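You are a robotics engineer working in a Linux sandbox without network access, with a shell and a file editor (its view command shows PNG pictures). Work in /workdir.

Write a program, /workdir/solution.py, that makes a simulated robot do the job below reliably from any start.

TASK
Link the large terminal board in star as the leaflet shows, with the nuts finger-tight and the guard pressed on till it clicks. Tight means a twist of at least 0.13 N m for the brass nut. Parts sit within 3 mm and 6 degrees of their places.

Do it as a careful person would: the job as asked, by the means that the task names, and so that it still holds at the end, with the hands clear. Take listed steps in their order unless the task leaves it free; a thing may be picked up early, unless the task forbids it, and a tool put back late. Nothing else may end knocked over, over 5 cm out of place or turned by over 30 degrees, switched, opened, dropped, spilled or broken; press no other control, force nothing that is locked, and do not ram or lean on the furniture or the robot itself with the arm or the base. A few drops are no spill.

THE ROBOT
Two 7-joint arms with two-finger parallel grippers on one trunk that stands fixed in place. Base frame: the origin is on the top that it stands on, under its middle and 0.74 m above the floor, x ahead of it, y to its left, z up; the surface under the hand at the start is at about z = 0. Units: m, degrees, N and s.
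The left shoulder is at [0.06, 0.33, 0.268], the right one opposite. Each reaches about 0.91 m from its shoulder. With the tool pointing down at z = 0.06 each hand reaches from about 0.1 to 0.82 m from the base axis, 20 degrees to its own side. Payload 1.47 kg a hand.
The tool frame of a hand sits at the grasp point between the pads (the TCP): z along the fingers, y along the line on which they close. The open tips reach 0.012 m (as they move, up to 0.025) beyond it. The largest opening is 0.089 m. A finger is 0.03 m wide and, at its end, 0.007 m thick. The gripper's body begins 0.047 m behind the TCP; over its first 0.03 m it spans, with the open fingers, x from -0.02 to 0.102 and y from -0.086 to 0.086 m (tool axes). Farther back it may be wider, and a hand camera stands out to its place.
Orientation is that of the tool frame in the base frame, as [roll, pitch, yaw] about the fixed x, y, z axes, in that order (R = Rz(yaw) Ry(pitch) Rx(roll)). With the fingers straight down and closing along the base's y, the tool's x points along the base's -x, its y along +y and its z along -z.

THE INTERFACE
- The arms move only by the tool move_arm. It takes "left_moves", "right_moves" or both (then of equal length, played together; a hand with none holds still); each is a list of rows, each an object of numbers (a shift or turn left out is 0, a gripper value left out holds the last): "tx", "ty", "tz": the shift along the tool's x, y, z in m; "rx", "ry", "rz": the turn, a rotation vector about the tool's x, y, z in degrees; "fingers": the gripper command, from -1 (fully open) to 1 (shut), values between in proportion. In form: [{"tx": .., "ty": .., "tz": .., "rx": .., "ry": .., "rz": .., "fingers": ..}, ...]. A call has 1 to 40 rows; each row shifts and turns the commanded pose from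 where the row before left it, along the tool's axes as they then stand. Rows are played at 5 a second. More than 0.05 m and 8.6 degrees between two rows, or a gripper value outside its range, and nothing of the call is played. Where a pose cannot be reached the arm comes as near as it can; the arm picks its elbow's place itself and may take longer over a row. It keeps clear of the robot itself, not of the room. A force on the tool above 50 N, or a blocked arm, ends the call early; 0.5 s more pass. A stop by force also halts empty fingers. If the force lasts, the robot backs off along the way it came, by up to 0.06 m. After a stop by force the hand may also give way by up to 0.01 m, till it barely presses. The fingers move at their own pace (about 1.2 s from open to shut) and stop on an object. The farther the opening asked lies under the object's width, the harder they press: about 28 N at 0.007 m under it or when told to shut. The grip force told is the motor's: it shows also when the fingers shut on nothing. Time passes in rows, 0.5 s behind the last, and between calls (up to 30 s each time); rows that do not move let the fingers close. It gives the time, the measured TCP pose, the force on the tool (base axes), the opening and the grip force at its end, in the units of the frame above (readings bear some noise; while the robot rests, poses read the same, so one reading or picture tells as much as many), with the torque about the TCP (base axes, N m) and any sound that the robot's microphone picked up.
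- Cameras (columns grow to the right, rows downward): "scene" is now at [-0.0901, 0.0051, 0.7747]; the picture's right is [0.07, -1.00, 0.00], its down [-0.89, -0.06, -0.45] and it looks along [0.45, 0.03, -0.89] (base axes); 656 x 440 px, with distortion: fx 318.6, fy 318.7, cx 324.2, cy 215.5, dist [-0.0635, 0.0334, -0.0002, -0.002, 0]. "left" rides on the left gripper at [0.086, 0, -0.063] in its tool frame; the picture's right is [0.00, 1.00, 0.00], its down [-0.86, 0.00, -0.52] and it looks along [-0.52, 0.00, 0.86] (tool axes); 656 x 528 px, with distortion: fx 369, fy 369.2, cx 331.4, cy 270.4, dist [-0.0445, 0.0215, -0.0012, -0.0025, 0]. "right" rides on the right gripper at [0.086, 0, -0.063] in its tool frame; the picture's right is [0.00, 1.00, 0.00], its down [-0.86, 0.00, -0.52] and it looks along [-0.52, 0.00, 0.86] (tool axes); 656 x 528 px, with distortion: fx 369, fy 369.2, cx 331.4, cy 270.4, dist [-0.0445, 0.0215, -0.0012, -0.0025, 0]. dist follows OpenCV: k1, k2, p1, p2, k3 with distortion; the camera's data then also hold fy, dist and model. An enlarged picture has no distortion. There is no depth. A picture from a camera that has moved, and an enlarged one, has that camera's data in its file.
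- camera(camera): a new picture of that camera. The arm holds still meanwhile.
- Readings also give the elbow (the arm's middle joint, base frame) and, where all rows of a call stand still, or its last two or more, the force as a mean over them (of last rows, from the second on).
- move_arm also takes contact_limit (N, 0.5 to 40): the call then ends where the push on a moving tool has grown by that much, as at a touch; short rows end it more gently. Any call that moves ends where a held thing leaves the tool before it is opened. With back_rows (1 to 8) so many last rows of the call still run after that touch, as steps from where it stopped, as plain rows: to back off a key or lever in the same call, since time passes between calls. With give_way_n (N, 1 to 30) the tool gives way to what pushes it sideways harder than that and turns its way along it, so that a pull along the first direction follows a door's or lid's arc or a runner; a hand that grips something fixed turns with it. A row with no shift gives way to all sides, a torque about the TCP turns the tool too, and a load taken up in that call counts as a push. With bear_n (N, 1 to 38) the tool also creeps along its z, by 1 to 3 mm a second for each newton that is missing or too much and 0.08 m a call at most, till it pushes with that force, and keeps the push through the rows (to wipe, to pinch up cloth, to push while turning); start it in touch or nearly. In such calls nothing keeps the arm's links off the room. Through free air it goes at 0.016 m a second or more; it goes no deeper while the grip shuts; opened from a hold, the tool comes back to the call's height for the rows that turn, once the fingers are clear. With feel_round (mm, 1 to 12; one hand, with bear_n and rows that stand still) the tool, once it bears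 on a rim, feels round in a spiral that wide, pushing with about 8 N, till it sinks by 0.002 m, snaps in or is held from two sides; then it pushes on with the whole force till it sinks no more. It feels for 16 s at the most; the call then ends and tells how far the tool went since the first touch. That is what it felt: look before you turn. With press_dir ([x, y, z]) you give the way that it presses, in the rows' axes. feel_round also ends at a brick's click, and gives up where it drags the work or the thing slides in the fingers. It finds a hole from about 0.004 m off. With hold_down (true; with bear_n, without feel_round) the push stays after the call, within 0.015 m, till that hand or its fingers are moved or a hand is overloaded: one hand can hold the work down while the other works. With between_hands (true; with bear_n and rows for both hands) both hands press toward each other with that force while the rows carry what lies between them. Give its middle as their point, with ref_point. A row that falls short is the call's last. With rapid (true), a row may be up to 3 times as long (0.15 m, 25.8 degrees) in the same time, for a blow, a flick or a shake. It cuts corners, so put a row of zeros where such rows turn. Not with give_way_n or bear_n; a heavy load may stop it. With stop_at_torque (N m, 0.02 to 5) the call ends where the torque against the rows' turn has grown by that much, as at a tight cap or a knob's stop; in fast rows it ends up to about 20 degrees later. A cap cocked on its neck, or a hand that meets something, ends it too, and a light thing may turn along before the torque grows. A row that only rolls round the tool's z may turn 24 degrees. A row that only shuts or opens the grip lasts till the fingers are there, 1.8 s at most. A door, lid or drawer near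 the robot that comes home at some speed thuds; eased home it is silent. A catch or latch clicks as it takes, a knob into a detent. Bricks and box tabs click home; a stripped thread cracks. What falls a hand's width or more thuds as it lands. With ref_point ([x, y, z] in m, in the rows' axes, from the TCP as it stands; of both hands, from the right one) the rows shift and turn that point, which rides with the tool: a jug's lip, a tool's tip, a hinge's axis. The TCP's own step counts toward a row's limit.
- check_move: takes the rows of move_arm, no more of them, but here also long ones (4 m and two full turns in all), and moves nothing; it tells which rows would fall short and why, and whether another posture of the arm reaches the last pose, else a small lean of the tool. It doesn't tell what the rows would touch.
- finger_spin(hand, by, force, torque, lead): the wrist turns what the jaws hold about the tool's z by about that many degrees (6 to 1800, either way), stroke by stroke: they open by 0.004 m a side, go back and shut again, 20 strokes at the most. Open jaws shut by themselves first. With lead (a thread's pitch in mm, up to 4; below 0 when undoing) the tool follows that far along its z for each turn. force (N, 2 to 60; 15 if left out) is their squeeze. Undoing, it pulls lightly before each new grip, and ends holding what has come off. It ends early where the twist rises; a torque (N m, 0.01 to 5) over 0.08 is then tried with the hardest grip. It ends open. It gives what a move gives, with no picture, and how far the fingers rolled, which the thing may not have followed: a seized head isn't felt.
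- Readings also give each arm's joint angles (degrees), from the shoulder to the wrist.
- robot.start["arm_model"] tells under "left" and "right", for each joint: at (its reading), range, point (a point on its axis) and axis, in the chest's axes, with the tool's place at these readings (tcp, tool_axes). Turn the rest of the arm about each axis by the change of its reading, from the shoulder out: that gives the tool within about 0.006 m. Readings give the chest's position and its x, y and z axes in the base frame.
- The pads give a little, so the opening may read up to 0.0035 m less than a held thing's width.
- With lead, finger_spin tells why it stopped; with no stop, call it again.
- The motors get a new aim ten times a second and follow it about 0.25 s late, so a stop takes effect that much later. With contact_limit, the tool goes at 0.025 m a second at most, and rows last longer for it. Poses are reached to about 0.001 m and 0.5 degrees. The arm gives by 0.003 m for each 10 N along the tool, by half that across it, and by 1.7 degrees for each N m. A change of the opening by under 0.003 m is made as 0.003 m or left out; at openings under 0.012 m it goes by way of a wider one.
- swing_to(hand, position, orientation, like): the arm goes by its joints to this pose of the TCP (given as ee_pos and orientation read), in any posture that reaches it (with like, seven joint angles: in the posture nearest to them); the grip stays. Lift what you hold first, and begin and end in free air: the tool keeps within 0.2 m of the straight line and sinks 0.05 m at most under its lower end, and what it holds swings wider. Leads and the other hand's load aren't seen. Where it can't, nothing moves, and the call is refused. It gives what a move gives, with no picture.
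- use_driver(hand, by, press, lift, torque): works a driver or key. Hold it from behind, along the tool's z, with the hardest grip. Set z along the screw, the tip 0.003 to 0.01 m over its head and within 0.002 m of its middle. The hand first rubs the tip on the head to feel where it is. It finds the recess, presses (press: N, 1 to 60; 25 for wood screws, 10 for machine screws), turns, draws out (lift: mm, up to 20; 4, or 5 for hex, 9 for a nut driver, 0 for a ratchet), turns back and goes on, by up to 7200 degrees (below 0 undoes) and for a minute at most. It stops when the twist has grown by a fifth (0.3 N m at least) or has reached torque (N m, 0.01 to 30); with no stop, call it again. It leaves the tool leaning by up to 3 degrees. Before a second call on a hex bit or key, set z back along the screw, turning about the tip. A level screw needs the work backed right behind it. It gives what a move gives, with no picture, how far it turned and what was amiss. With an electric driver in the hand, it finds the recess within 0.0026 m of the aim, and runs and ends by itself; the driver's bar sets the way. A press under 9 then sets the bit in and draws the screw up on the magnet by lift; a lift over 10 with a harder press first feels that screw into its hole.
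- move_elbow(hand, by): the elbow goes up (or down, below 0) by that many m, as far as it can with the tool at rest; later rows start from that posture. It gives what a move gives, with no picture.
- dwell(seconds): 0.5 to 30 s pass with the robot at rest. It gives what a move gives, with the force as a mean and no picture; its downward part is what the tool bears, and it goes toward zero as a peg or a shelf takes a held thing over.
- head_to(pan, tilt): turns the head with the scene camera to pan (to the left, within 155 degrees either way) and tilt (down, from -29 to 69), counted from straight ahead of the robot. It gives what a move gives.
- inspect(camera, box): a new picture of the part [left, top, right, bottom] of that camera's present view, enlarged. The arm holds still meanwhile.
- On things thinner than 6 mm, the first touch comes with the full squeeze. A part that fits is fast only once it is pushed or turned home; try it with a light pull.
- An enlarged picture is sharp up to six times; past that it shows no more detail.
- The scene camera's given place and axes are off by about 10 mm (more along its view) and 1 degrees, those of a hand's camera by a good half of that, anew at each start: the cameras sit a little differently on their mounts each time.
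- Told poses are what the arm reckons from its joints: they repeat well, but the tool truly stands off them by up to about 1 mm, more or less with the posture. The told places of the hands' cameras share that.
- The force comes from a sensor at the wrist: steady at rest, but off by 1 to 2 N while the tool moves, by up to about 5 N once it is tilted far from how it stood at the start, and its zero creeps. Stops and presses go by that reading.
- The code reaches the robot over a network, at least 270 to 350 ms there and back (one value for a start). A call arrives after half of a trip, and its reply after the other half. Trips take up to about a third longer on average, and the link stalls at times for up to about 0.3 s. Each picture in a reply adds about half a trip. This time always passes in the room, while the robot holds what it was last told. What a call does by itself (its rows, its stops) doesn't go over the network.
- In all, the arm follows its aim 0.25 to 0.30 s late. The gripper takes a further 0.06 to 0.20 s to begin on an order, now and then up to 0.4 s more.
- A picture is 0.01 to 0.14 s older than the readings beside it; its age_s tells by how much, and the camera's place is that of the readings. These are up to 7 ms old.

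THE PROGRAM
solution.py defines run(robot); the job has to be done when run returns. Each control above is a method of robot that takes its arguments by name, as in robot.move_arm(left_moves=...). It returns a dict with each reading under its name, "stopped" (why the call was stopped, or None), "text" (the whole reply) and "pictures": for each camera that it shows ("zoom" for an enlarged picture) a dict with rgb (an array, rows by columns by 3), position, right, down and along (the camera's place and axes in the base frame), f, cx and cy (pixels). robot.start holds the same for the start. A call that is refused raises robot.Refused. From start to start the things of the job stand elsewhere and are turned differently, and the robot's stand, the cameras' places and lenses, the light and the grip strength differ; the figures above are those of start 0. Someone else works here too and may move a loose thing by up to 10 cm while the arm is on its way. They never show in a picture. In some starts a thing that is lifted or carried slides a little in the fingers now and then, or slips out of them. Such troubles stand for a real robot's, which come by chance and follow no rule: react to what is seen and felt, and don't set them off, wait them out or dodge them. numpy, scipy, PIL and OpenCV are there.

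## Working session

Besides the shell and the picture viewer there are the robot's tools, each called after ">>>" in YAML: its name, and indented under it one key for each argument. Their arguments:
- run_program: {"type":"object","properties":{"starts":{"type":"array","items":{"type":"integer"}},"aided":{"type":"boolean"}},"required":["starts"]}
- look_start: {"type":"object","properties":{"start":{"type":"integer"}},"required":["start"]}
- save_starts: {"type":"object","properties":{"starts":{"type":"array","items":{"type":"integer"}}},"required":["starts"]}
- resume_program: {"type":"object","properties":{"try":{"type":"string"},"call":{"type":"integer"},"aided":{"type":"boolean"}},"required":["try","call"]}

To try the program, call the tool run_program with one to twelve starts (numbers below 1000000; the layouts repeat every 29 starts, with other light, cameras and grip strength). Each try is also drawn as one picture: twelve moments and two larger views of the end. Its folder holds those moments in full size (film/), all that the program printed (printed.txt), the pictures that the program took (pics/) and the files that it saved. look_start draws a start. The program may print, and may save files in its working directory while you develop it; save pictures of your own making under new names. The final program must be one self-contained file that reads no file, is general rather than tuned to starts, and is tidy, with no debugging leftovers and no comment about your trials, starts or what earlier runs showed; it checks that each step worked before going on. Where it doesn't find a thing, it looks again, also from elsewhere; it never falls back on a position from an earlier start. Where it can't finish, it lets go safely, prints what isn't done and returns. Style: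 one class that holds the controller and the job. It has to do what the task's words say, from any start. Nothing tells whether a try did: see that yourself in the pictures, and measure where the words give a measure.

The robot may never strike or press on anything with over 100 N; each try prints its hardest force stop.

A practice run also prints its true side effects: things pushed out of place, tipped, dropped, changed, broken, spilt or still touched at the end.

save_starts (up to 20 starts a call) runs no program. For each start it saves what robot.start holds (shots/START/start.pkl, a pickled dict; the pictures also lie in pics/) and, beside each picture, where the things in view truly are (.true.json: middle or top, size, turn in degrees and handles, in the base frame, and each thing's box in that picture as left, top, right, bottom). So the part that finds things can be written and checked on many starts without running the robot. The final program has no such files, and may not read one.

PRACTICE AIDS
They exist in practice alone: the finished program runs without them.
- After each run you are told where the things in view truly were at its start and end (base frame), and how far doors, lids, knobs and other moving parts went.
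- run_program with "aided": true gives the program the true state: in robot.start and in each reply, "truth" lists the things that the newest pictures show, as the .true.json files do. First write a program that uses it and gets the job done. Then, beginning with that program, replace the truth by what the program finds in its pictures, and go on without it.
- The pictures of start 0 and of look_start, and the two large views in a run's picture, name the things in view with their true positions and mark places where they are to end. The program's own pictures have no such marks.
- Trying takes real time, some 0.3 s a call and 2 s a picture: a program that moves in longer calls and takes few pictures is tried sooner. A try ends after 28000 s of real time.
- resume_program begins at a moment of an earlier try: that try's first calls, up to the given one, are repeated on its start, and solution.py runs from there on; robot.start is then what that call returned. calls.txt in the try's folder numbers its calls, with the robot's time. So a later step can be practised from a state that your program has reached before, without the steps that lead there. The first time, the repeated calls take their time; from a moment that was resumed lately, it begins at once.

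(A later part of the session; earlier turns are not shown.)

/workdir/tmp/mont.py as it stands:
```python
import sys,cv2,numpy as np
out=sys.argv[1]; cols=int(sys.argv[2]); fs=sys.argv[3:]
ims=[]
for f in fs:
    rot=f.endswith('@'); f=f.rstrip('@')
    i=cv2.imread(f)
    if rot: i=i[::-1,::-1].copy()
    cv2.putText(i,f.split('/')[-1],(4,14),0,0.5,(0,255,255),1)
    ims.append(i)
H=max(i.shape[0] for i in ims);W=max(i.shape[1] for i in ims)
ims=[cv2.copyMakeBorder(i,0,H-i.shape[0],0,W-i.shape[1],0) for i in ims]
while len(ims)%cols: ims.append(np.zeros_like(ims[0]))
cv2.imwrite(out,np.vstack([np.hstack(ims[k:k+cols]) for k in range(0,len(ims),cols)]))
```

View /workdir/tmp/a.png

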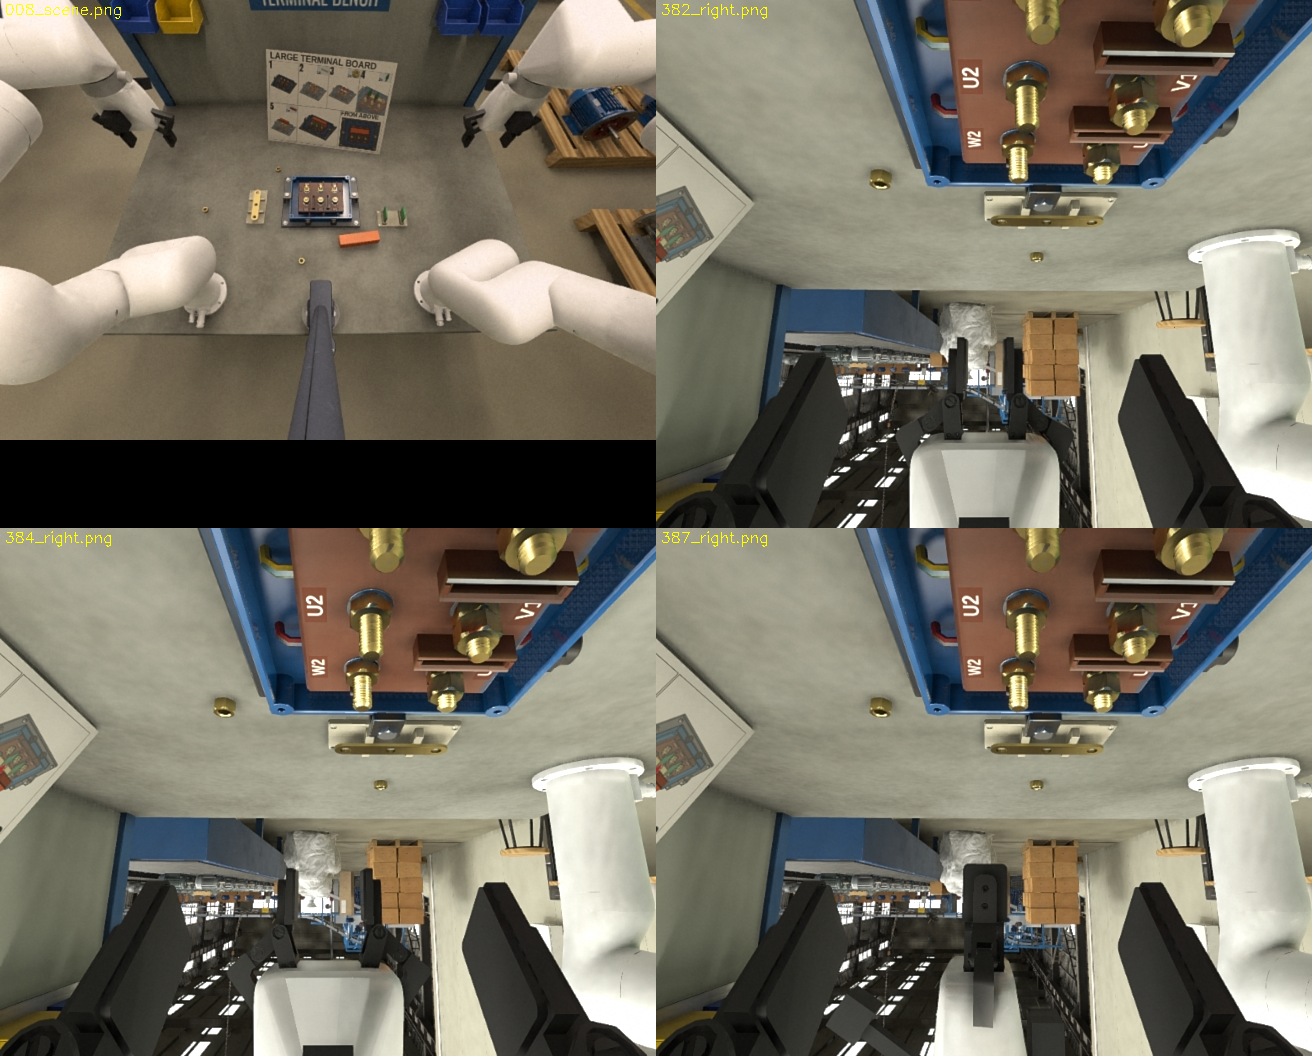

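```bash
cd /workdir; python3 -c "
import cv2,numpy as np
L=[]
for n in ['382','384','387']:
    im=cv2.imread(f'runs/009_start1/pics/{n}_right.png')[310:528,200:440]
    im=(255*(im/255.)**0.5).astype(np.uint8)
    L.append(cv2.resize(im,None,fx=2.2,fy=2.2,interpolation=cv2.INTER_CUBIC))
cv2.imwrite('tmp/b.png',np.hstack(L))
"; cat tmp/lay.py | head -60; ls runs/007_start1/pics runs/008_start1/pics runs/005_start1/pics | grep png | tr '\n' ' '
```

```text
LAY= [(0, 'star link', 0.34, 0.21, 0.0), (0, 'phase barrier', 0.295, -0.202, -90.0), (0, 'phase barrier', 0.295, -0.258, -90.0), (0, 'brass nut', 0.169, 0.073, -92.0), (0, 'brass nut', 0.417, 0.145, 162.0), (0, 'brass nut', 0.293, 0.428, 112.0), (0, 'finger guard', 0.42, -0.245, 51.0), (1, 'star link', 0.34, 0.21, 0.0), (1, 'phase barrier', 0.295, -0.202, -90.0), (1, 'phase barrier', 0.295, -0.258, -90.0), (1, 'brass nut', 0.328, 0.378, -171.0), (1, 'brass nut', 0.154, 0.057, 142.0), (1, 'brass nut', 0.489, 0.15, -111.0), (1, 'finger guard', 0.219, -0.117, -82.0), (2, 'star link', 0.24, 0.11, 0.0), (2, 'phase barrier', 0.195, -0.302, -90.0), (2, 'phase barrier', 0.195, -0.358, -90.0), (2, 'brass nut', 0.062, -0.057, 81.0), (2, 'brass nut', 0.174, 0.051, 59.0), (2, 'brass nut', 0.429, -0.019, 13.0), (2, 'finger guard', 0.376, -0.329, -10.0), (3, 'star link', 0.29, 0.11, 0.0), (3, 'phase barrier', 0.245, -0.302, -90.0), (3, 'phase barrier', 0.245, -0.358, -90.0), (3, 'brass nut', 0.265, 0.196, 107.0), (3, 'brass nut', 0.341, 0.301, 31.0), (3, 'brass nut', 0.214, 0.162, 124.0), (3, 'finger guard', 0.225, -0.445, -13.0), (4, 'star link', 0.34, 0.11, 0.0), (4, 'phase barrier', 0.295, -0.302, -90.0), (4, 'phase barrier', 0.295, -0.358, -90.0), (4, 'brass nut', 0.371, 0.182, 174.0), (4, 'brass nut', 0.241, -0.031, -27.0), (4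, 'brass nut', 0.489, -0.022, -68.0), (4, 'finger guard', 0.393, -0.305, 55.0), (5, 'star link', 0.34, 0.21, 0.0), (5, 'phase barrier', 0.295, -0.202, -90.0), (5, 'phase barrier', 0.295, -0.258, -90.0), (5, 'brass nut', 0.228, 0.2, 95.0), (5, 'brass nut', 0.278, 0.306, -11.0), (5, 'brass nut', 0.185, 0.109, 152.0), (5, 'finger guard', 0.133, -0.112, 174.0), (6, 'star link', 0.24, 0.11, 0.0), (6, 'phase barrier', 0.195, -0.302, -90.0), (6, 'phase barrier', 0.195, -0.358, -90.0), (6, 'brass nut', 0.188, 0.05, -31.0), (6, 'brass nut', 0.42, -0.011, -6.0), (6, 'brass nut', 0.082, 0.058, 110.0), (6, 'finger guard', 0.425, -0.249, 56.0), (7, 'star link', 0.34, 0.16, 0.0), (7, 'phase barrier', 0.295, -0.252, -90.0), (7, 'phase barrier', 0.295, -0.308, -90.0), (7, 'brass nut', 0.365, 0.326, -147.0), (7, 'brass nut', 0.412, 0.383, 9.0), (7, 'brass nut', 0.332, 0.103, -103.0), (7, 'finger guard', 0.322, -0.386, 153.0), (8, 'star link', 0.34, 0.162, 1.0), (8, 'phase barrier', 0.295, -0.252, -90.0), (8, 'phase barrier', 0.295, -0.308, -90.0), (8, 'brass nut', 0.233, 0.039, 88.0), (8, 'brass nut', 0.344, 0.287, -90.0), (8, 'brass nut', 0.202, -0.038, 117.0), (8, 'finger guard', 0.176, -0.279, -175.0), (9, 'star link', 0.19, 0.21, 0.0), (9, 'phase barrier', 0.145, -0.202, -90.0), (9, 'phase barrier', 0.145, -0.258, -90.0), (9, 'brass nut', 0.294, 0.277, -85.0), (9, 'brass nut', 0.322, 0.164, 100.0), (9, 'brass nut', 0.204, 0.318, 70.0), (9, 'finger guard', 0.039, -0.151, -152.0), (10, 'star link', 0.29, 0.21, 0.0), (10, 'phase barrier', 0.245, -0.202, -90.0), (10, 'phase barrier', 0.245, -0.258, -90.0), (10, 'brass nut', 0.385, 0.193, -134.0), (10, 'brass nut', 0.203, 0.234, 72.0), (10, 'brass nut', 0.317, 0.158, -78.0), (10, 'finger guard', 0.131, -0.021, -146.0), (11, 'star link', 0.29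, 0.16, 0.0), (11, 'phase barrier', 0.245, -0.252, -90.0), (11, 'phase barrier', 0.245, -0.308, -90.0), (11, 'brass nut', 0.139, -0.015, -87.0), (11, 'brass nut', 0.14, 0.108, -10.0), (11, 'brass nut', 0.348, 0.343, 104.0), (11, 'finger guard', 0.446, -0.043, -76.0), (12, 'star link', 0.29, 0.16, 0.0), (12, 'phase barrier', 0.245, -0.252, -90.0), (12, 'phase barrier', 0.245, -0.308, -90.0), (12, 'brass nut', 0.17, -0.119, -112.0), (12, 'brass nut', 0.302, 0.113, -120.0), (12, 'brass nut', 0.43, 0.022, 41.0), (12, 'finger guard', 0.339, -0.359, -173.0), (13, 'star link', 0.19, 0.26, 0.0), (13, 'phase barrier', 0.145, -0.152, -90.0), (13, 'phase barrier', 0.145, -0.208, -90.0), (13, 'brass nut', 0.24, 0.184, 65.0), (13, 'brass nut', 0.149, 0.184, 62.0), (13, 'finger guard', 0.362, -0.178, 0.0), (14, 'star link', 0.34, 0.26, 0.0), (14, 'phase barrier', 0.295, -0.152, -90.0), (14, 'phase barrier', 0.295, -0.208, -90.0), (14, 'brass nut', 0.495, 0.41, 31.0), (14, 'brass nut', 0.464, 0.187, -36.0), (14, 'brass nut', 0.334, 0.399, 9.0), (14, 'finger guard', 0.53, 0.005, 19.0), (15, 'star link', 0.34, 0.11, 0.0), (15, 'phase barrier', 0.295, -0.302, -90.0), (15, 'phase barrier', 0.295, -0.358, -90.0), (15, 'brass nut', 0.301, 0.194, 39.0), (15, 'brass nut', 0.467, 0.058, 46.0), (15, 'brass nut', 0.38, 0.198, 130.0), (15, 'finger guard', 0.519, -0.425, -178.0), (16, 'star link', 0.34, 0.06, 0.0), (16, 'phase barrier', 0.295, -0.352, -90.0), (16, 'phase barrier', 0.295, -0.408, -90.0), (16, 'brass nut', 0.302, 0.114, -166.0), (16, 'brass nut', 0.188, 0.09, -164.0), (16, 'brass nut', 0.483, -0.117, 30.0), (16, 'finger guard', 0.452, -0.361, -167.0), (17, 'star link', 0.34, 0.26, 0.0), (17, 'phase barrier', 0.295, -0.152, -90.0), (17, 'phase barrier', 0.295, -0.208, -90.0), (17, 'brass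 nut', 0.183, 0.055, -43.0), (17, 'brass nut', 0.252, 0.249, -70.0), (17, 'brass nut', 0.388, 0.323, 96.0), (17, 'finger guard', 0.41, -0.152, 45.0), (18, 'star link', 0.34, 0.11, 0.0), (18, 'phase barrier', 0.295, -0.302, -90.0), (18, 'phase barrier', 0.295, -0.358, -90.0), (18, 'brass nut', 0.427, 0.217, -45.0), (18, 'brass nut', 0.208, -0.022, 152.0), (18, 'brass nut', 0.486, 0.036, -94.0), (18, 'finger guard', 0.472, -0.396, -99.0), (19, 'star link', 0.34, 0.21, 0.0), (19, 'phase barrier', 0.295, -0.202, -90.0), (19, 'phase barrier', 0.295, -0.258, -90.0), (19, 'brass nut', 0.437, 0.18, 36.0), (19, 'brass nut', 0.45, 0.279, -75.0), (19, 'brass nut', 0.228, 0.036, -96.0), (19, 'finger guard', 0.104, -0.053, 64.0), (20, 'star link', 0.24, 0.16, 0.0), (20, 'phase barrier', 0.195, -0.252, -90.0), (20, 'phase barrier', 0.195, -0.308, -90.0), (20, 'brass nut', 0.354, 0.139, -48.0), (20, 'brass nut', 0.281, 0.212, 165.0), (20, 'brass nut', 0.209, 0.114, -42.0), (20, 'finger guard', 0.344, -0.334, 157.0), (21, 'star link', 0.24, 0.11, 0.0), (21, 'phase barrier', 0.195, -0.302, -90.0), (21, 'phase barrier', 0.195, -0.358, -90.0), (21, 'brass nut', 0.128, 0.01, -172.0), (21, 'brass nut', 0.355, 0.165, 118.0), (21, 'brass nut', 0.262, 0.065, 128.0), (21, 'finger guard', 0.388, -0.322, 31.0), (22, 'star link', 0.34, 0.06, 0.0), (22, 'phase barrier', 0.295, -0.352, -90.0), (22, 'phase barrier', 0.295, -0.408, -90.0), (22, 'brass nut', 0.263, 0.128, 150.0), (22, 'brass nut', 0.346, 0.112, 128.0), (22, 'brass nut', 0.174, -0.07, 4.0), (22, 'finger guard', 0.357, -0.52, -6.0), (23, 'star link', 0.29, 0.16, 0.0), (23, 'phase barrier', 0.245, -0.252, -90.0), (23, 'phase barrier', 0.245, -0.308, -90.0), (23, 'brass nut', 0.533, 0.055, -170.0), (23, 'brass nut', 0.488, 0.064, -73.0), (23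, 'brass nut', 0.297, 0.291, 101.0), (23, 'finger guard', 0.145, -0.175, -60.0), (24, 'star link', 0.24, 0.16, 0.0), (24, 'phase barrier', 0.195, -0.252, -90.0), (24, 'phase barrier', 0.195, -0.308, -90.0), (24, 'brass nut', 0.374, 0.092, 63.0), (24, 'brass nut', 0.251, 0.268, -178.0), (24, 'brass nut', 0.154, 0.117, -17.0), (24, 'finger guard', 0.081, -0.115, 140.0), (25, 'star link', 0.34, 0.21, 0.0), (25, 'phase barrier', 0.295, -0.202, -90.0), (25, 'phase barrier', 0.295, -0.258, -90.0), (25, 'brass nut', 0.208, 0.212, 115.0), (25, 'brass nut', 0.145, 0.263, -146.0), (25, 'brass nut', 0.485, 0.283, -96.0), (25, 'finger guard', 0.144, -0.09, -17.0), (26, 'star link', 0.34, 0.21, 0.0), (26, 'phase barrier', 0.295, -0.202, -90.0), (26, 'phase barrier', 0.295, -0.258, -90.0), (26, 'brass nut', 0.194, 0.213, -70.0), (26, 'brass nut', 0.221, 0.062, 103.0), (26, 'brass nut', 0.538, 0.051, -78.0), (26, 'finger guard', 0.41, -0.288, -137.0), (27, 'star link', 0.29, 0.16, 0.0), (27, 'phase barrier', 0.245, -0.252, -90.0), (27, 'phase barrier', 0.245, -0.308, -90.0), (27, 'brass nut', 0.43, 0.124, 21.0), (27, 'brass nut', 0.217, 0.258, -9.0), (27, 'finger guard', 0.296, -0.195, -177.0), (28, 'star link', 0.19, 0.21, 0.0), (28, 'phase barrier', 0.145, -0.202, -90.0), (28, 'phase barrier', 0.145, -0.258, -90.0), (28, 'brass nut', 0.269, 0.141, -132.0), (28, 'brass nut', 0.195, 0.143, 90.0), (28, 'brass nut', 0.232, 0.264, -104.0), (28, 'finger guard', 0.297, -0.279, -154.0)]
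000_left.png 000_right.png 000_scene.png 003_left.png 007_left.png 008_zoom.png 009_zoom.png 010_zoom.png 011_zoom.png 015_left.png 019_left.png 020_zoom.png 021_zoom.png 022_zoom.png 023_zoom.png 027_left.png 030_left.png 031_zoom.png 032_zoom.png 033_zoom.png 035_zoom.png 039_left.png 042_left.png 043_zoom.png 044_zoom.png 046_zoom.png 047_zoom.png 051_left.png 052_zoom.png 053_zoom.png 054_zoom.png 055_zoom.png 059_left.png 062_left.png 063_zoom.png 064_zoom.png 065_zoom.png 067_zoom.png 093_left.png 094_zoom.png 095_zoom.png 097_zoom.png 098_zoom.png 104_zoom.png 110_zoom.png 114_zoom.png 000_left.png 000_right.png 000_scene.png 003_left.png 008_left.png 011_left.png 015_left.png 016_zoom.png 019_left.png 022_left.png 027_left.png 031_left.png 034_left.png 037_zoom.png 042_left.png 043_zoom.png 046_left.png 047_zoom.png 050_left.png 051_zoom.png 052_zoom.png 057_left.png 065_left.png 070_left.png 076_left.png 082_left.png 083_zoom.png 087_right.png 093_right.png 098_right.png 100_right.png 102_right.png 106_right.png 109_right.png 114_right.png 118_right.png 121_right.png 123_right.png 125_right.png 127_right.png 129_right.png 
```

View /workdir/tmp/b.png

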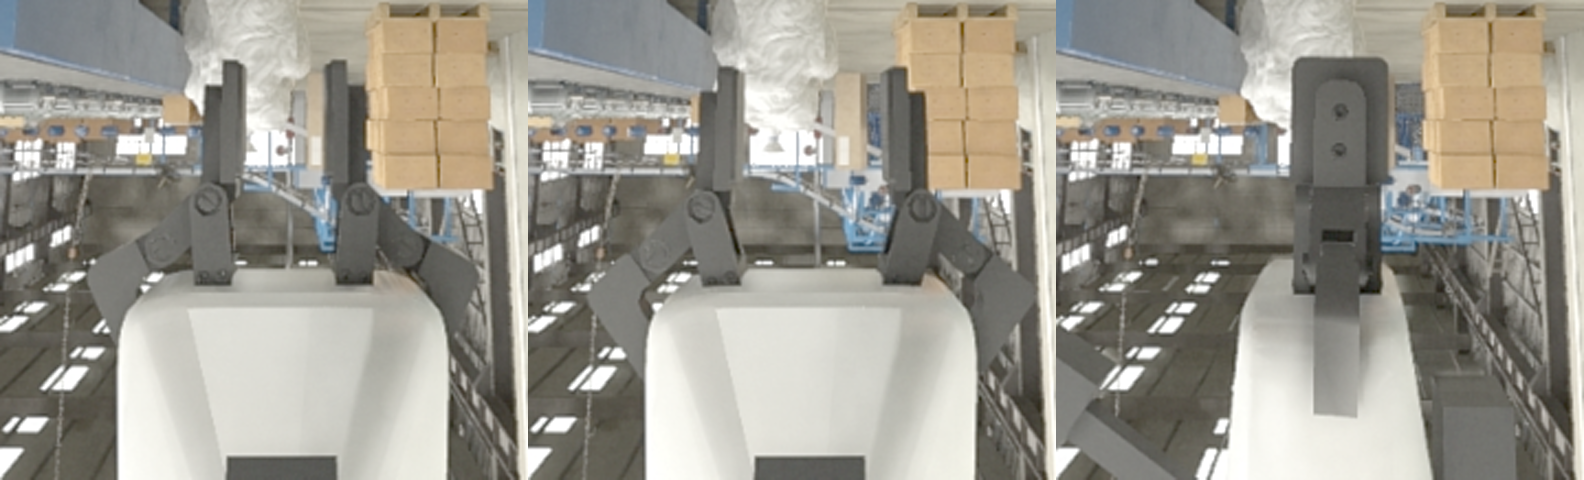

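```bash
cd /workdir; P=runs/007_start1/pics; python3 tmp/mont.py tmp/a.png 3 $P/003_left.png $P/008_left.png $P/011_left.png $P/015_left.png $P/019_left.png $P/022_left.png $P/027_left.png $P/031_left.png $P/034_left.png; python3 tmp/mont.py tmp/b.png 3 $P/037_zoom.png $P/042_left.png $P/043_zoom.png $P/046_left.png $P/047_zoom.png $P/050_left.png ;  cat runs/007_start1/calls.txt | cut -c1-200 | head -70
```

```text
1 1.7 s move_arm
2 4.0 s move_arm
3 4.3 s camera
4 5.9 s move_arm
5 8.0 s move_arm
6 9.6 s move_arm
7 9.9 s camera
8 11.9 s move_arm
9 12.2 s camera
10 15.6 s move_arm
11 17.0 s move_arm
12 17.3 s camera
13 17.8 s inspect
14 24.2 s move_arm
15 24.5 s camera
16 25.9 s move_arm
17 27.2 s move_arm
18 27.5 s camera
19 31.3 s move_arm
20 32.6 s move_arm
21 33.9 s move_arm
22 34.1 s camera
23 35.8 s move_arm
24 37.1 s move_arm
25 37.4 s camera
26 39.6 s move_arm
27 41.0 s move_arm
28 41.3 s camera
29 43.3 s move_arm
30 43.6 s inspect
31 47.2 s move_arm
32 48.5 s move_arm
33 49.7 s move_arm
34 50.0 s camera
35 50.5 s inspect
36 53.9 s move_arm
37 54.2 s camera
38 54.6 s inspect
39 82.8 s finger_spin
40 83.1 s camera
41 83.5 s inspect
```

View /workdir/tmp/a.png

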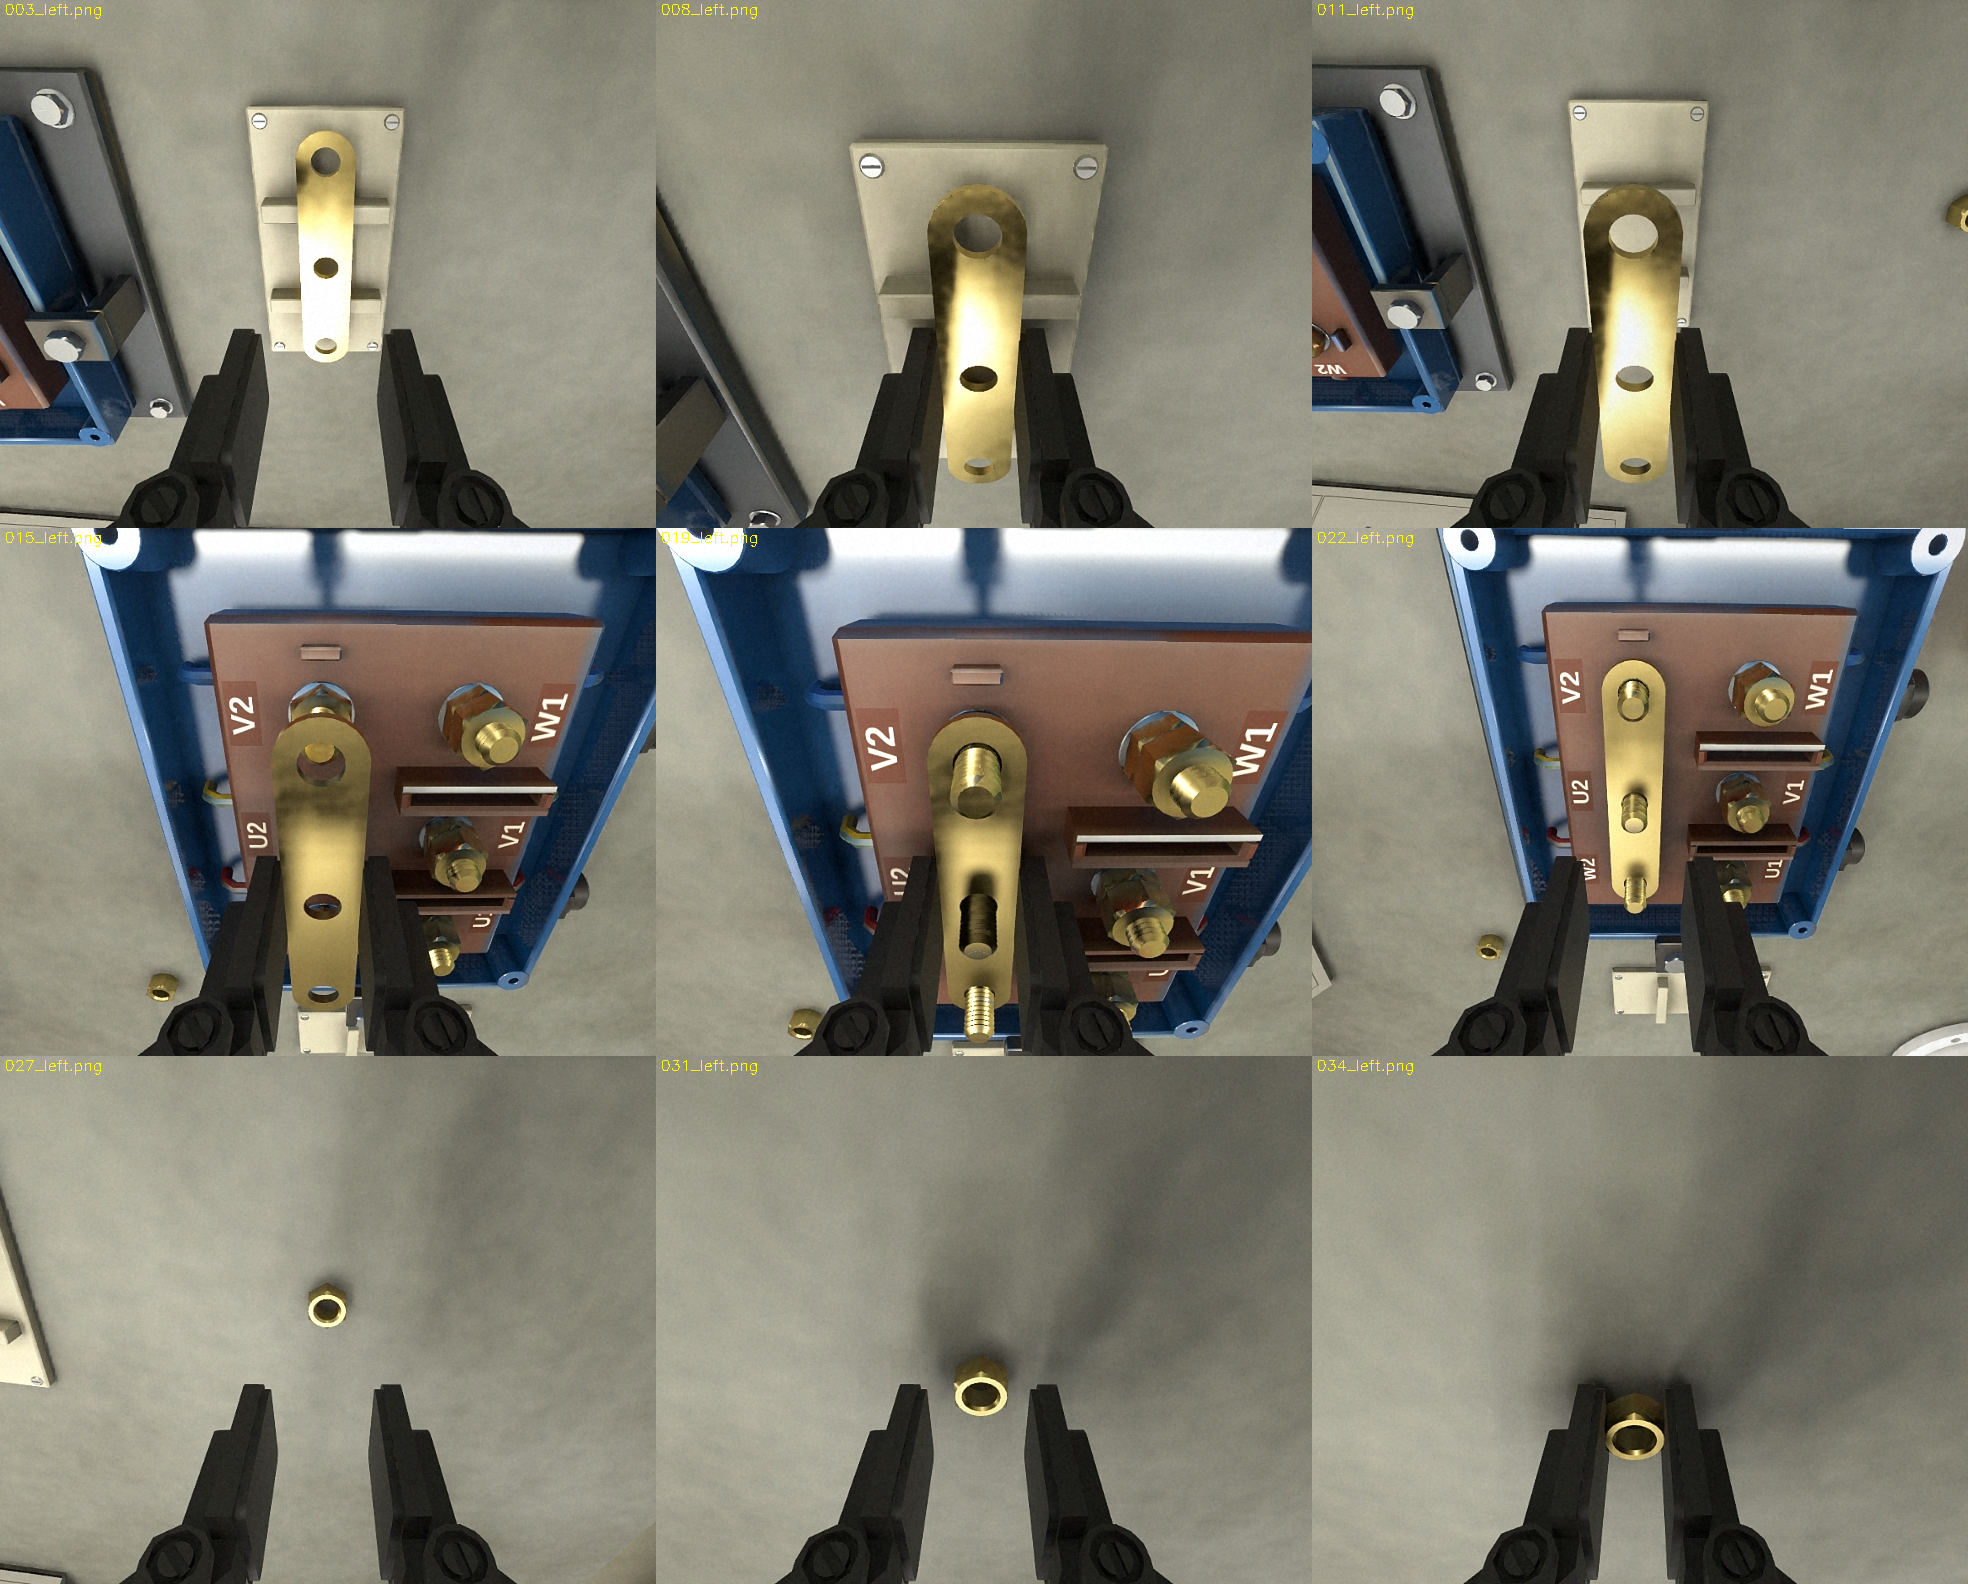

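View /workdir/tmp/b.png

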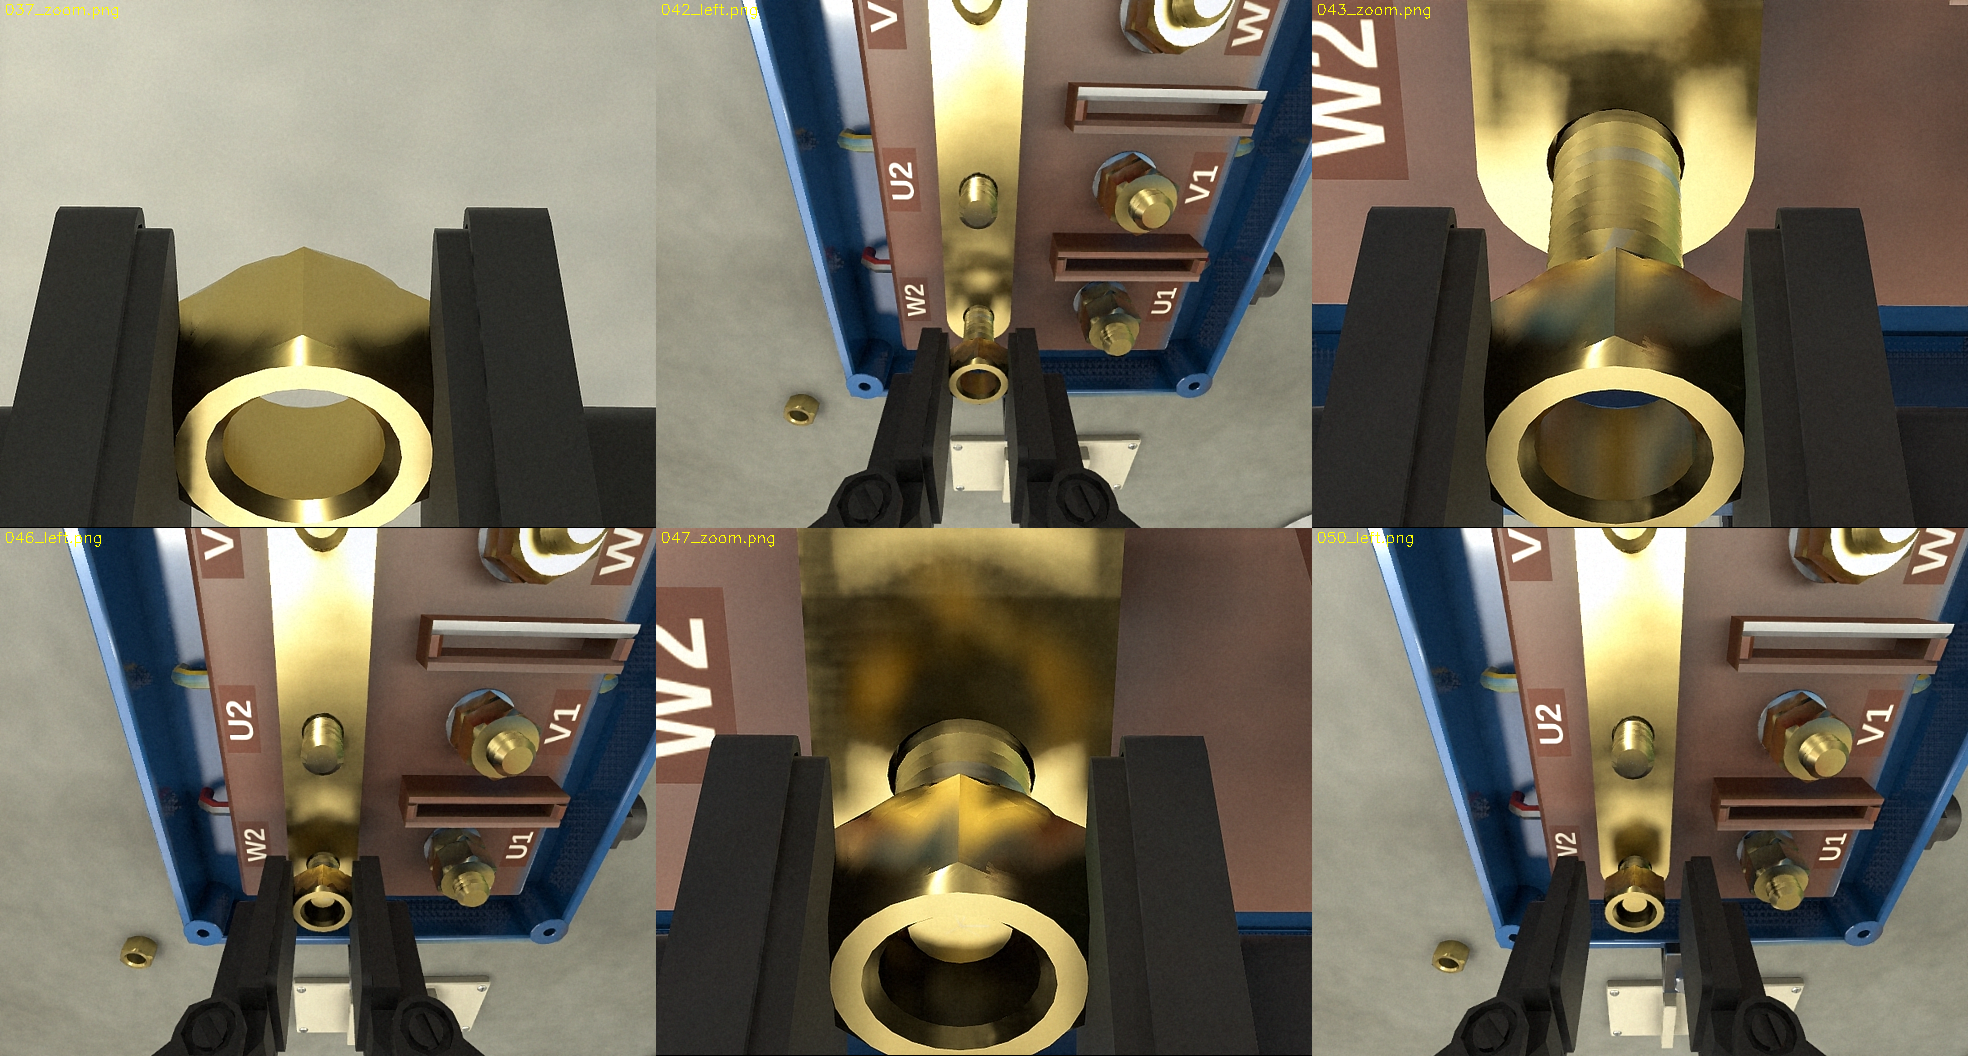

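```bash
cd /workdir; P=runs/008_start1/pics; python3 tmp/mont.py tmp/a.png 3 $P/087_right.png $P/093_right.png $P/098_right.png $P/100_right.png $P/102_right.png $P/106_right.png ; python3 tmp/mont.py tmp/b.png 3 $P/109_right.png $P/114_right.png $P/118_right.png $P/121_right.png $P/125_right.png $P/129_right.png; cat runs/008_start1/printed.txt | cut -c1-260 | tail -60
```

```text
turn t 104.6 p [383.   45.5  79.1] err [ 0.2  0.5 -2.5] [ -0.1  -0.1 -59.9] F [-0.7, 3.2, 0.8] [-0.01, -0.01, 0.02] w 0.0172 16.4 q7 -112.8 []
    [68.0, 7.7, -26.5, 136.0, 5.6, 37.4, -112.8]
TRUTH [('brass nut', [0.383, 0.045, 0.057], 90.0, 0), ('brass nut', [0.154, 0.057, 0.005], 142.0, 0), ('brass nut', [0.489, 0.15, 0.005], -111.0, 0)]
back t 108.9 p [382.7  45.   78.7] err [-0.1  0.  -2.9] [  -0.4   -0.7 -119.7] F [0.1, -0.2, -0.1] [0.02, 0.02, 0.0] w 0.0256 0.0 q7 172.5 []
    [108.5, 17.6, -66.9, 135.4, 25.9, 40.2, 172.5]
shut t 111.2 p [382.7  45.1  78.6] err [-0.1  0.1 -3. ] [  -0.3   -0.6 -119.9] F [0.2, -0.1, 0.0] [0.04, 0.0, 0.0] w 0.0172 16.3 q7 172.4 []
    [108.4, 17.6, -66.8, 135.4, 25.7, 40.2, 172.4]
turn t 114.6 p [382.8  45.3  77.1] err [ 0.   0.3 -4.5] [ -0.1  -0.1 -60.1] F [0.7, 1.2, -0.1] [0.0, 0.0, 0.02] w 0.0172 16.7 q7 -112.9 []
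    [65.8, 7.8, -24.3, 136.1, 5.4, 37.1, -112.9]
TRUTH [('brass nut', [0.383, 0.045, 0.056], 150.0, 0), ('brass nut', [0.154, 0.057, 0.005], 142.0, 0), ('brass nut', [0.489, 0.15, 0.005], -111.0, 0)]
back t 118.9 p [382.6  45.2  77.8] err [-0.2  0.2 -3.8] [  -0.3   -0.5 -119.6] F [0.1, -0.2, -0.3] [0.03, 0.02, 0.0] w 0.0256 0.1 q7 169.6 []
    [111.3, 20.6, -69.8, 135.0, 30.0, 41.6, 169.6]
shut t 120.9 p [382.4  45.3  77.6] err [-0.4  0.3 -4. ] [  -0.3   -0.3 -119.9] F [0.1, 0.0, 0.1] [0.01, 0.01, -0.01] w 0.0168 16.0 q7 169.5 []
    [111.2, 20.6, -69.7, 135.0, 29.8, 41.6, 169.5]
turn t 124.4 p [382.5  45.2  76.2] err [-0.3  0.2 -5.4] [  0.1  -0.3 -59.6] F [0.2, -0.4, -0.1] [0.04, 0.02, -0.01] w 0.0172 16.5 q7 -112.5 []
    [68.2, 8.0, -26.5, 136.3, 5.7, 36.7, -112.5]
TRUTH [('brass nut', [0.382, 0.045, 0.055], -149.0, 0), ('brass nut', [0.154, 0.057, 0.005], 142.0, 0), ('brass nut', [0.489, 0.15, 0.005], -111.0, 0)]
back t 129.0 p [382.6  44.8  75.6] err [-0.2 -0.2 -6. ] [  -0.5   -0.4 -119.5] F [-0.1, 0.0, 0.0] [0.0, -0.03, 0.0] w 0.0256 0.1 q7 168.4 []
    [111.6, 21.9, -70.2, 134.8, 32.0, 42.0, 168.4]
mid t 131.0 p [382.8  45.3  76.3] err [ 0.   0.3 -5.3] [  0.6  -0.1 120.1] F [0.3, -0.1, -0.1] [0.01, 0.04, 0.01] w 0.0256 0.1 q7 60.9 []
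    [91.1, 11.2, -49.5, 135.8, 14.0, 37.9, 60.9]
finger_spin{'hand': 'left', 'by': 1000, 'lead': 1.5, 'torque': 0.2} t 179.9 p [382.5  45.2  73.3] err [-0.3  0.2 -8.3] [-0.3 -0.  45.3] F [0.0, 0.0, -0.2] [-0.02, 0.0, 0.01] w 0.0264 0.1 q7 -4.2 ['fingers rolled: 657.0', 'strokes: 6', 'stopped: the twist at th
TRUTH [('brass nut', [0.383, 0.045, 0.052], -106.0, 0), ('brass nut', [0.154, 0.057, 0.005], 142.0, 0), ('brass nut', [0.489, 0.15, 0.005], -111.0, 0)]
go {} t 182.6 p [382.6  45.1 200.3] err [0.1 0.1 0.3] [ 0.  -0.1  0. ] F [-0.1, -0.2, 0.0] [0.01, -0.02, 0.01] w 0.0264 0.1 q7 -3.9 []
go {} t 185.3 p [349.9 300.9 249.9] err [-0.1  0.9 -0.1] [-0.1  0.1  0.2] F [-0.1, -0.3, 0.0] [0.04, -0.02, 0.01] w 0.0264 0.2 q7 -41.8 []
go {} t 187.7 p [ 294.2 -202.3  140.4] err [-0.8 -0.3  0.4] [ 0.   0.3 -0.1] F [0.6, 0.6, -0.1] [-0.07, 0.06, -0.01] w 0.02 0.0 q7 -115.8 []
go {} t 189.6 p [ 294.4 -202.3   90.5] err [-0.6 -0.3  0.5] [-0.1  0.  -0.1] F [0.5, 0.4, -0.4] [-0.06, 0.07, 0.01] w 0.02 0.0 q7 -114.4 []
go {} t 190.9 p [ 295.  -202.4   90.2] err [ 0.  -0.4  0.2] [-0.   0.  -0.1] F [0.5, 0.2, -0.2] [-0.04, 0.08, 0.01] w 0.02 0.1 q7 -114.5 []
go {'contact_limit': 4} t 193.5 p [ 295.  -202.2   64. ] err [ 0.  -0.2  0. ] [-0.1  0.  -0.1] F [0.4, 0.3, -0.2] [-0.04, 0.06, 0.0] w 0.02 0.0 q7 -112.9 []
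grip 0.0000 t 195.2 p [ 295.  -202.1   64. ] err [ 0.  -0.1  0. ] [-0.   0.  -0.1] F [0.4, 0.4, -0.4] [-0.06, 0.06, 0.0] w 0.004 26.2 q7 -112.9 []
go {} t 198.2 p [ 294.6 -202.3  150.4] err [-0.4 -0.3  0.4] [-0.   0.  -0.1] F [0.5, 0.1, -0.5] [-0.02, 0.07, 0.0] w 0.004 25.7 q7 -115.9 []
go {} t 200.7 p [335.5  23.5 151.2] err [0.5 1.  1.2] [-0.1 -0.2  0.1] F [1.0, 0.7, -0.4] [-0.11, 0.15, 0.01] w 0.004 25.5 q7 -117.7 []
go {} t 202.2 p [334.7  22.8 112.4] err [-0.3  0.3 -0.6] [-0.1 -0.1 -0. ] F [0.5, 0.3, -0.3] [-0.06, 0.07, 0.0] w 0.004 25.7 q7 -111.2 []
TRUTH [('phase barrier', [0.335, 0.023, 0.079], -90.0, 0), ('phase barrier', [0.295, -0.258, 0.03], -90.0, 0)]
go {'contact_limit': 6} t 205.6 p [334.9  22.9 105.3] err [-0.1  0.4 25.3] [-0.1 -0.1 -0. ] F [0.7, 0.0, 0.4] [-0.1, 0.07, 0.01] w 0.004 26.1 q7 -108.5 ["stopped in row 11 (right hand): the force on the tool changed by as much as was asked; the commanded pose 
TRUTH [('phase barrier', [0.335, 0.023, 0.072], -90.0, 0), ('phase barrier', [0.295, -0.258, 0.03], -90.0, 0)]
go {'bear_n': 15} t 208.7 p [335.2  23.4  93.6] err [  0.3   0.5 -11.7] [-0.2  0.1  0.1] F [-3.0, -3.8, 13.8] [-0.24, 0.26, -0.02] w 0.004 25.0 q7 -106.6 []
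TRUTH [('phase barrier', [0.335, 0.023, 0.06], -90.0, 1), ('phase barrier', [0.295, -0.258, 0.03], -90.0, 0)]
grip 0.0140 t 211.0 p [335.1  23.2  93.6] err [  0.2   0.3 -11.7] [-0.3  0.1  0.1] F [0.6, 0.2, -0.2] [-0.04, 0.08, -0.01] w 0.014 0.1 q7 -106.5 []
go {} t 212.3 p [334.9  22.8 142.2] err [ -0.1   0.3 -17.8] [ 0.3 -0.   0. ] F [0.6, 0.2, -0.4] [-0.05, 0.08, 0.0] w 0.014 0.0 q7 -112.9 []
TRUTH [('phase barrier', [0.335, 0.023, 0.06], -90.0, 0), ('phase barrier', [0.295, -0.258, 0.03], -90.0, 0)]
go {} t 216.0 p [ 219.2 -116.8  122.6] err [  0.2   0.2 -17.4] [-0.1 -0.1  0. ] F [0.5, 0.7, -0.3] [-0.11, 0.06, 0.01] w 0.05 0.1 q7 -22.9 []
go {} t 217.2 p [ 219.2 -117.2  140.4] err [ 0.2 -0.2  0.4] [-0.1 -0.1  0.1] F [0.7, 0.4, -0.5] [-0.07, 0.09, 0.0] w 0.05 0.1 q7 -22.4 []
go {} t 219.3 p [ 219.2 -117.3   70.2] err [ 0.2 -0.3  0.2] [-0.   0.2  0. ] F [0.5, 0.3, -0.4] [-0.06, 0.06, 0.0] w 0.05 0.0 q7 -23.2 []
go {'contact_limit': 4} t 222.4 p [ 219.1 -117.2   40.9] err [ 0.1 -0.2  0.9] [0.1 0.2 0. ] F [0.6, 0.3, -0.1] [-0.05, 0.07, 0.0] w 0.05 0.2 q7 -24.5 []
grip 0.0220 t 224.8 p [ 219.  -117.1   41. ] err [ 0.  -0.1  1. ] [0.1 0.2 0. ] F [0.8, 0.3, 0.0] [-0.04, 0.1, 0.0] w 0.0304 27.3 q7 -24.6 []
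go {} t 228.5 p [ 219.3 -117.7  160.7] err [ 0.3 -0.7  0.7] [0.1 0.2 0. ] F [0.7, 0.3, -0.7] [-0.05, 0.1, 0.0] w 0.0304 27.4 q7 -22.8 []
go {} t 230.9 p [382.6   0.2 159.6] err [ 0.1  0.2 -0.4] [-0.1 -0.2  0.2] F [0.7, 0.3, -0.5] [-0.06, 0.1, 0.0] w 0.0304 27.4 q7 -48.8 []
go {} t 232.4 p [383.1  -0.4 108. ] err [ 0.6 -0.4  0. ] [-0.1 -0.1  0.2] F [0.7, 0.5, -0.3] [-0.08, 0.11, 0.0] w 0.0304 27.4 q7 -56.3 []
TRUTH [('finger guard', [0.383, 0.0, 0.072], -90.0, 1)]
go {'contact_limit': 4} t 238.1 p [382.2  -0.4  89.1] err [-0.3 -0.4 19.1] [-0.2 -0.1  0.2] F [0.3, 0.2, 0.7] [-0.12, 0.13, 0.0] w 0.0304 27.4 q7 -58.6 ["stopped in row 22 (right hand): the force on the tool changed by as much as was asked; the commanded pose 
TRUTH [('finger guard', [0.383, 0.0, 0.053], -90.0, 0)]
go {'bear_n': 6} t 240.8 p [382.3  -0.1  88.7] err [ 0.1  0.3 -0.4] [-0.2 -0.  -0. ] F [-1.7, -1.3, 5.3] [-0.28, 0.13, 0.0] w 0.0304 26.9 q7 -58.4 []
TRUTH [('finger guard', [0.383, 0.0, 0.053], -90.0, 0)]
go {'bear_n': 10} t 243.6 p [382.4   0.1  88.7] err [ 0.2  0.5 -0.4] [-0.3  0.1 -0. ] F [-3.7, -3.2, 10.4] [-0.34, 0.17, 0.0] w 0.0304 27.1 q7 -58.4 []
TRUTH [('finger guard', [0.383, 0.0, 0.053], -90.0, 0)]
go {'bear_n': 15} t 246.3 p [382.8   0.3  88.4] err [ 0.6  0.7 -0.7] [-0.3  0.1 -0. ] F [-5.5, -4.9, 15.5] [-0.4, 0.21, 0.0] w 0.0304 26.4 q7 -58.5 []
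TRUTH [('finger guard', [0.383, 0.001, 0.053], -90.0, 0)]
go {'bear_n': 22} t 248.9 p [382.3  -0.2  87.4] err [ 0.1  0.2 -1.7] [-0.2  0.2 -0. ] F [-9.5, -7.6, 21.9] [-0.39, 0.25, -0.01] w 0.0304 27.0 q7 -58.6 ['heard: snap']
TRUTH [('finger guard', [0.383, 0.0, 0.052], -90.0, 0)]
```

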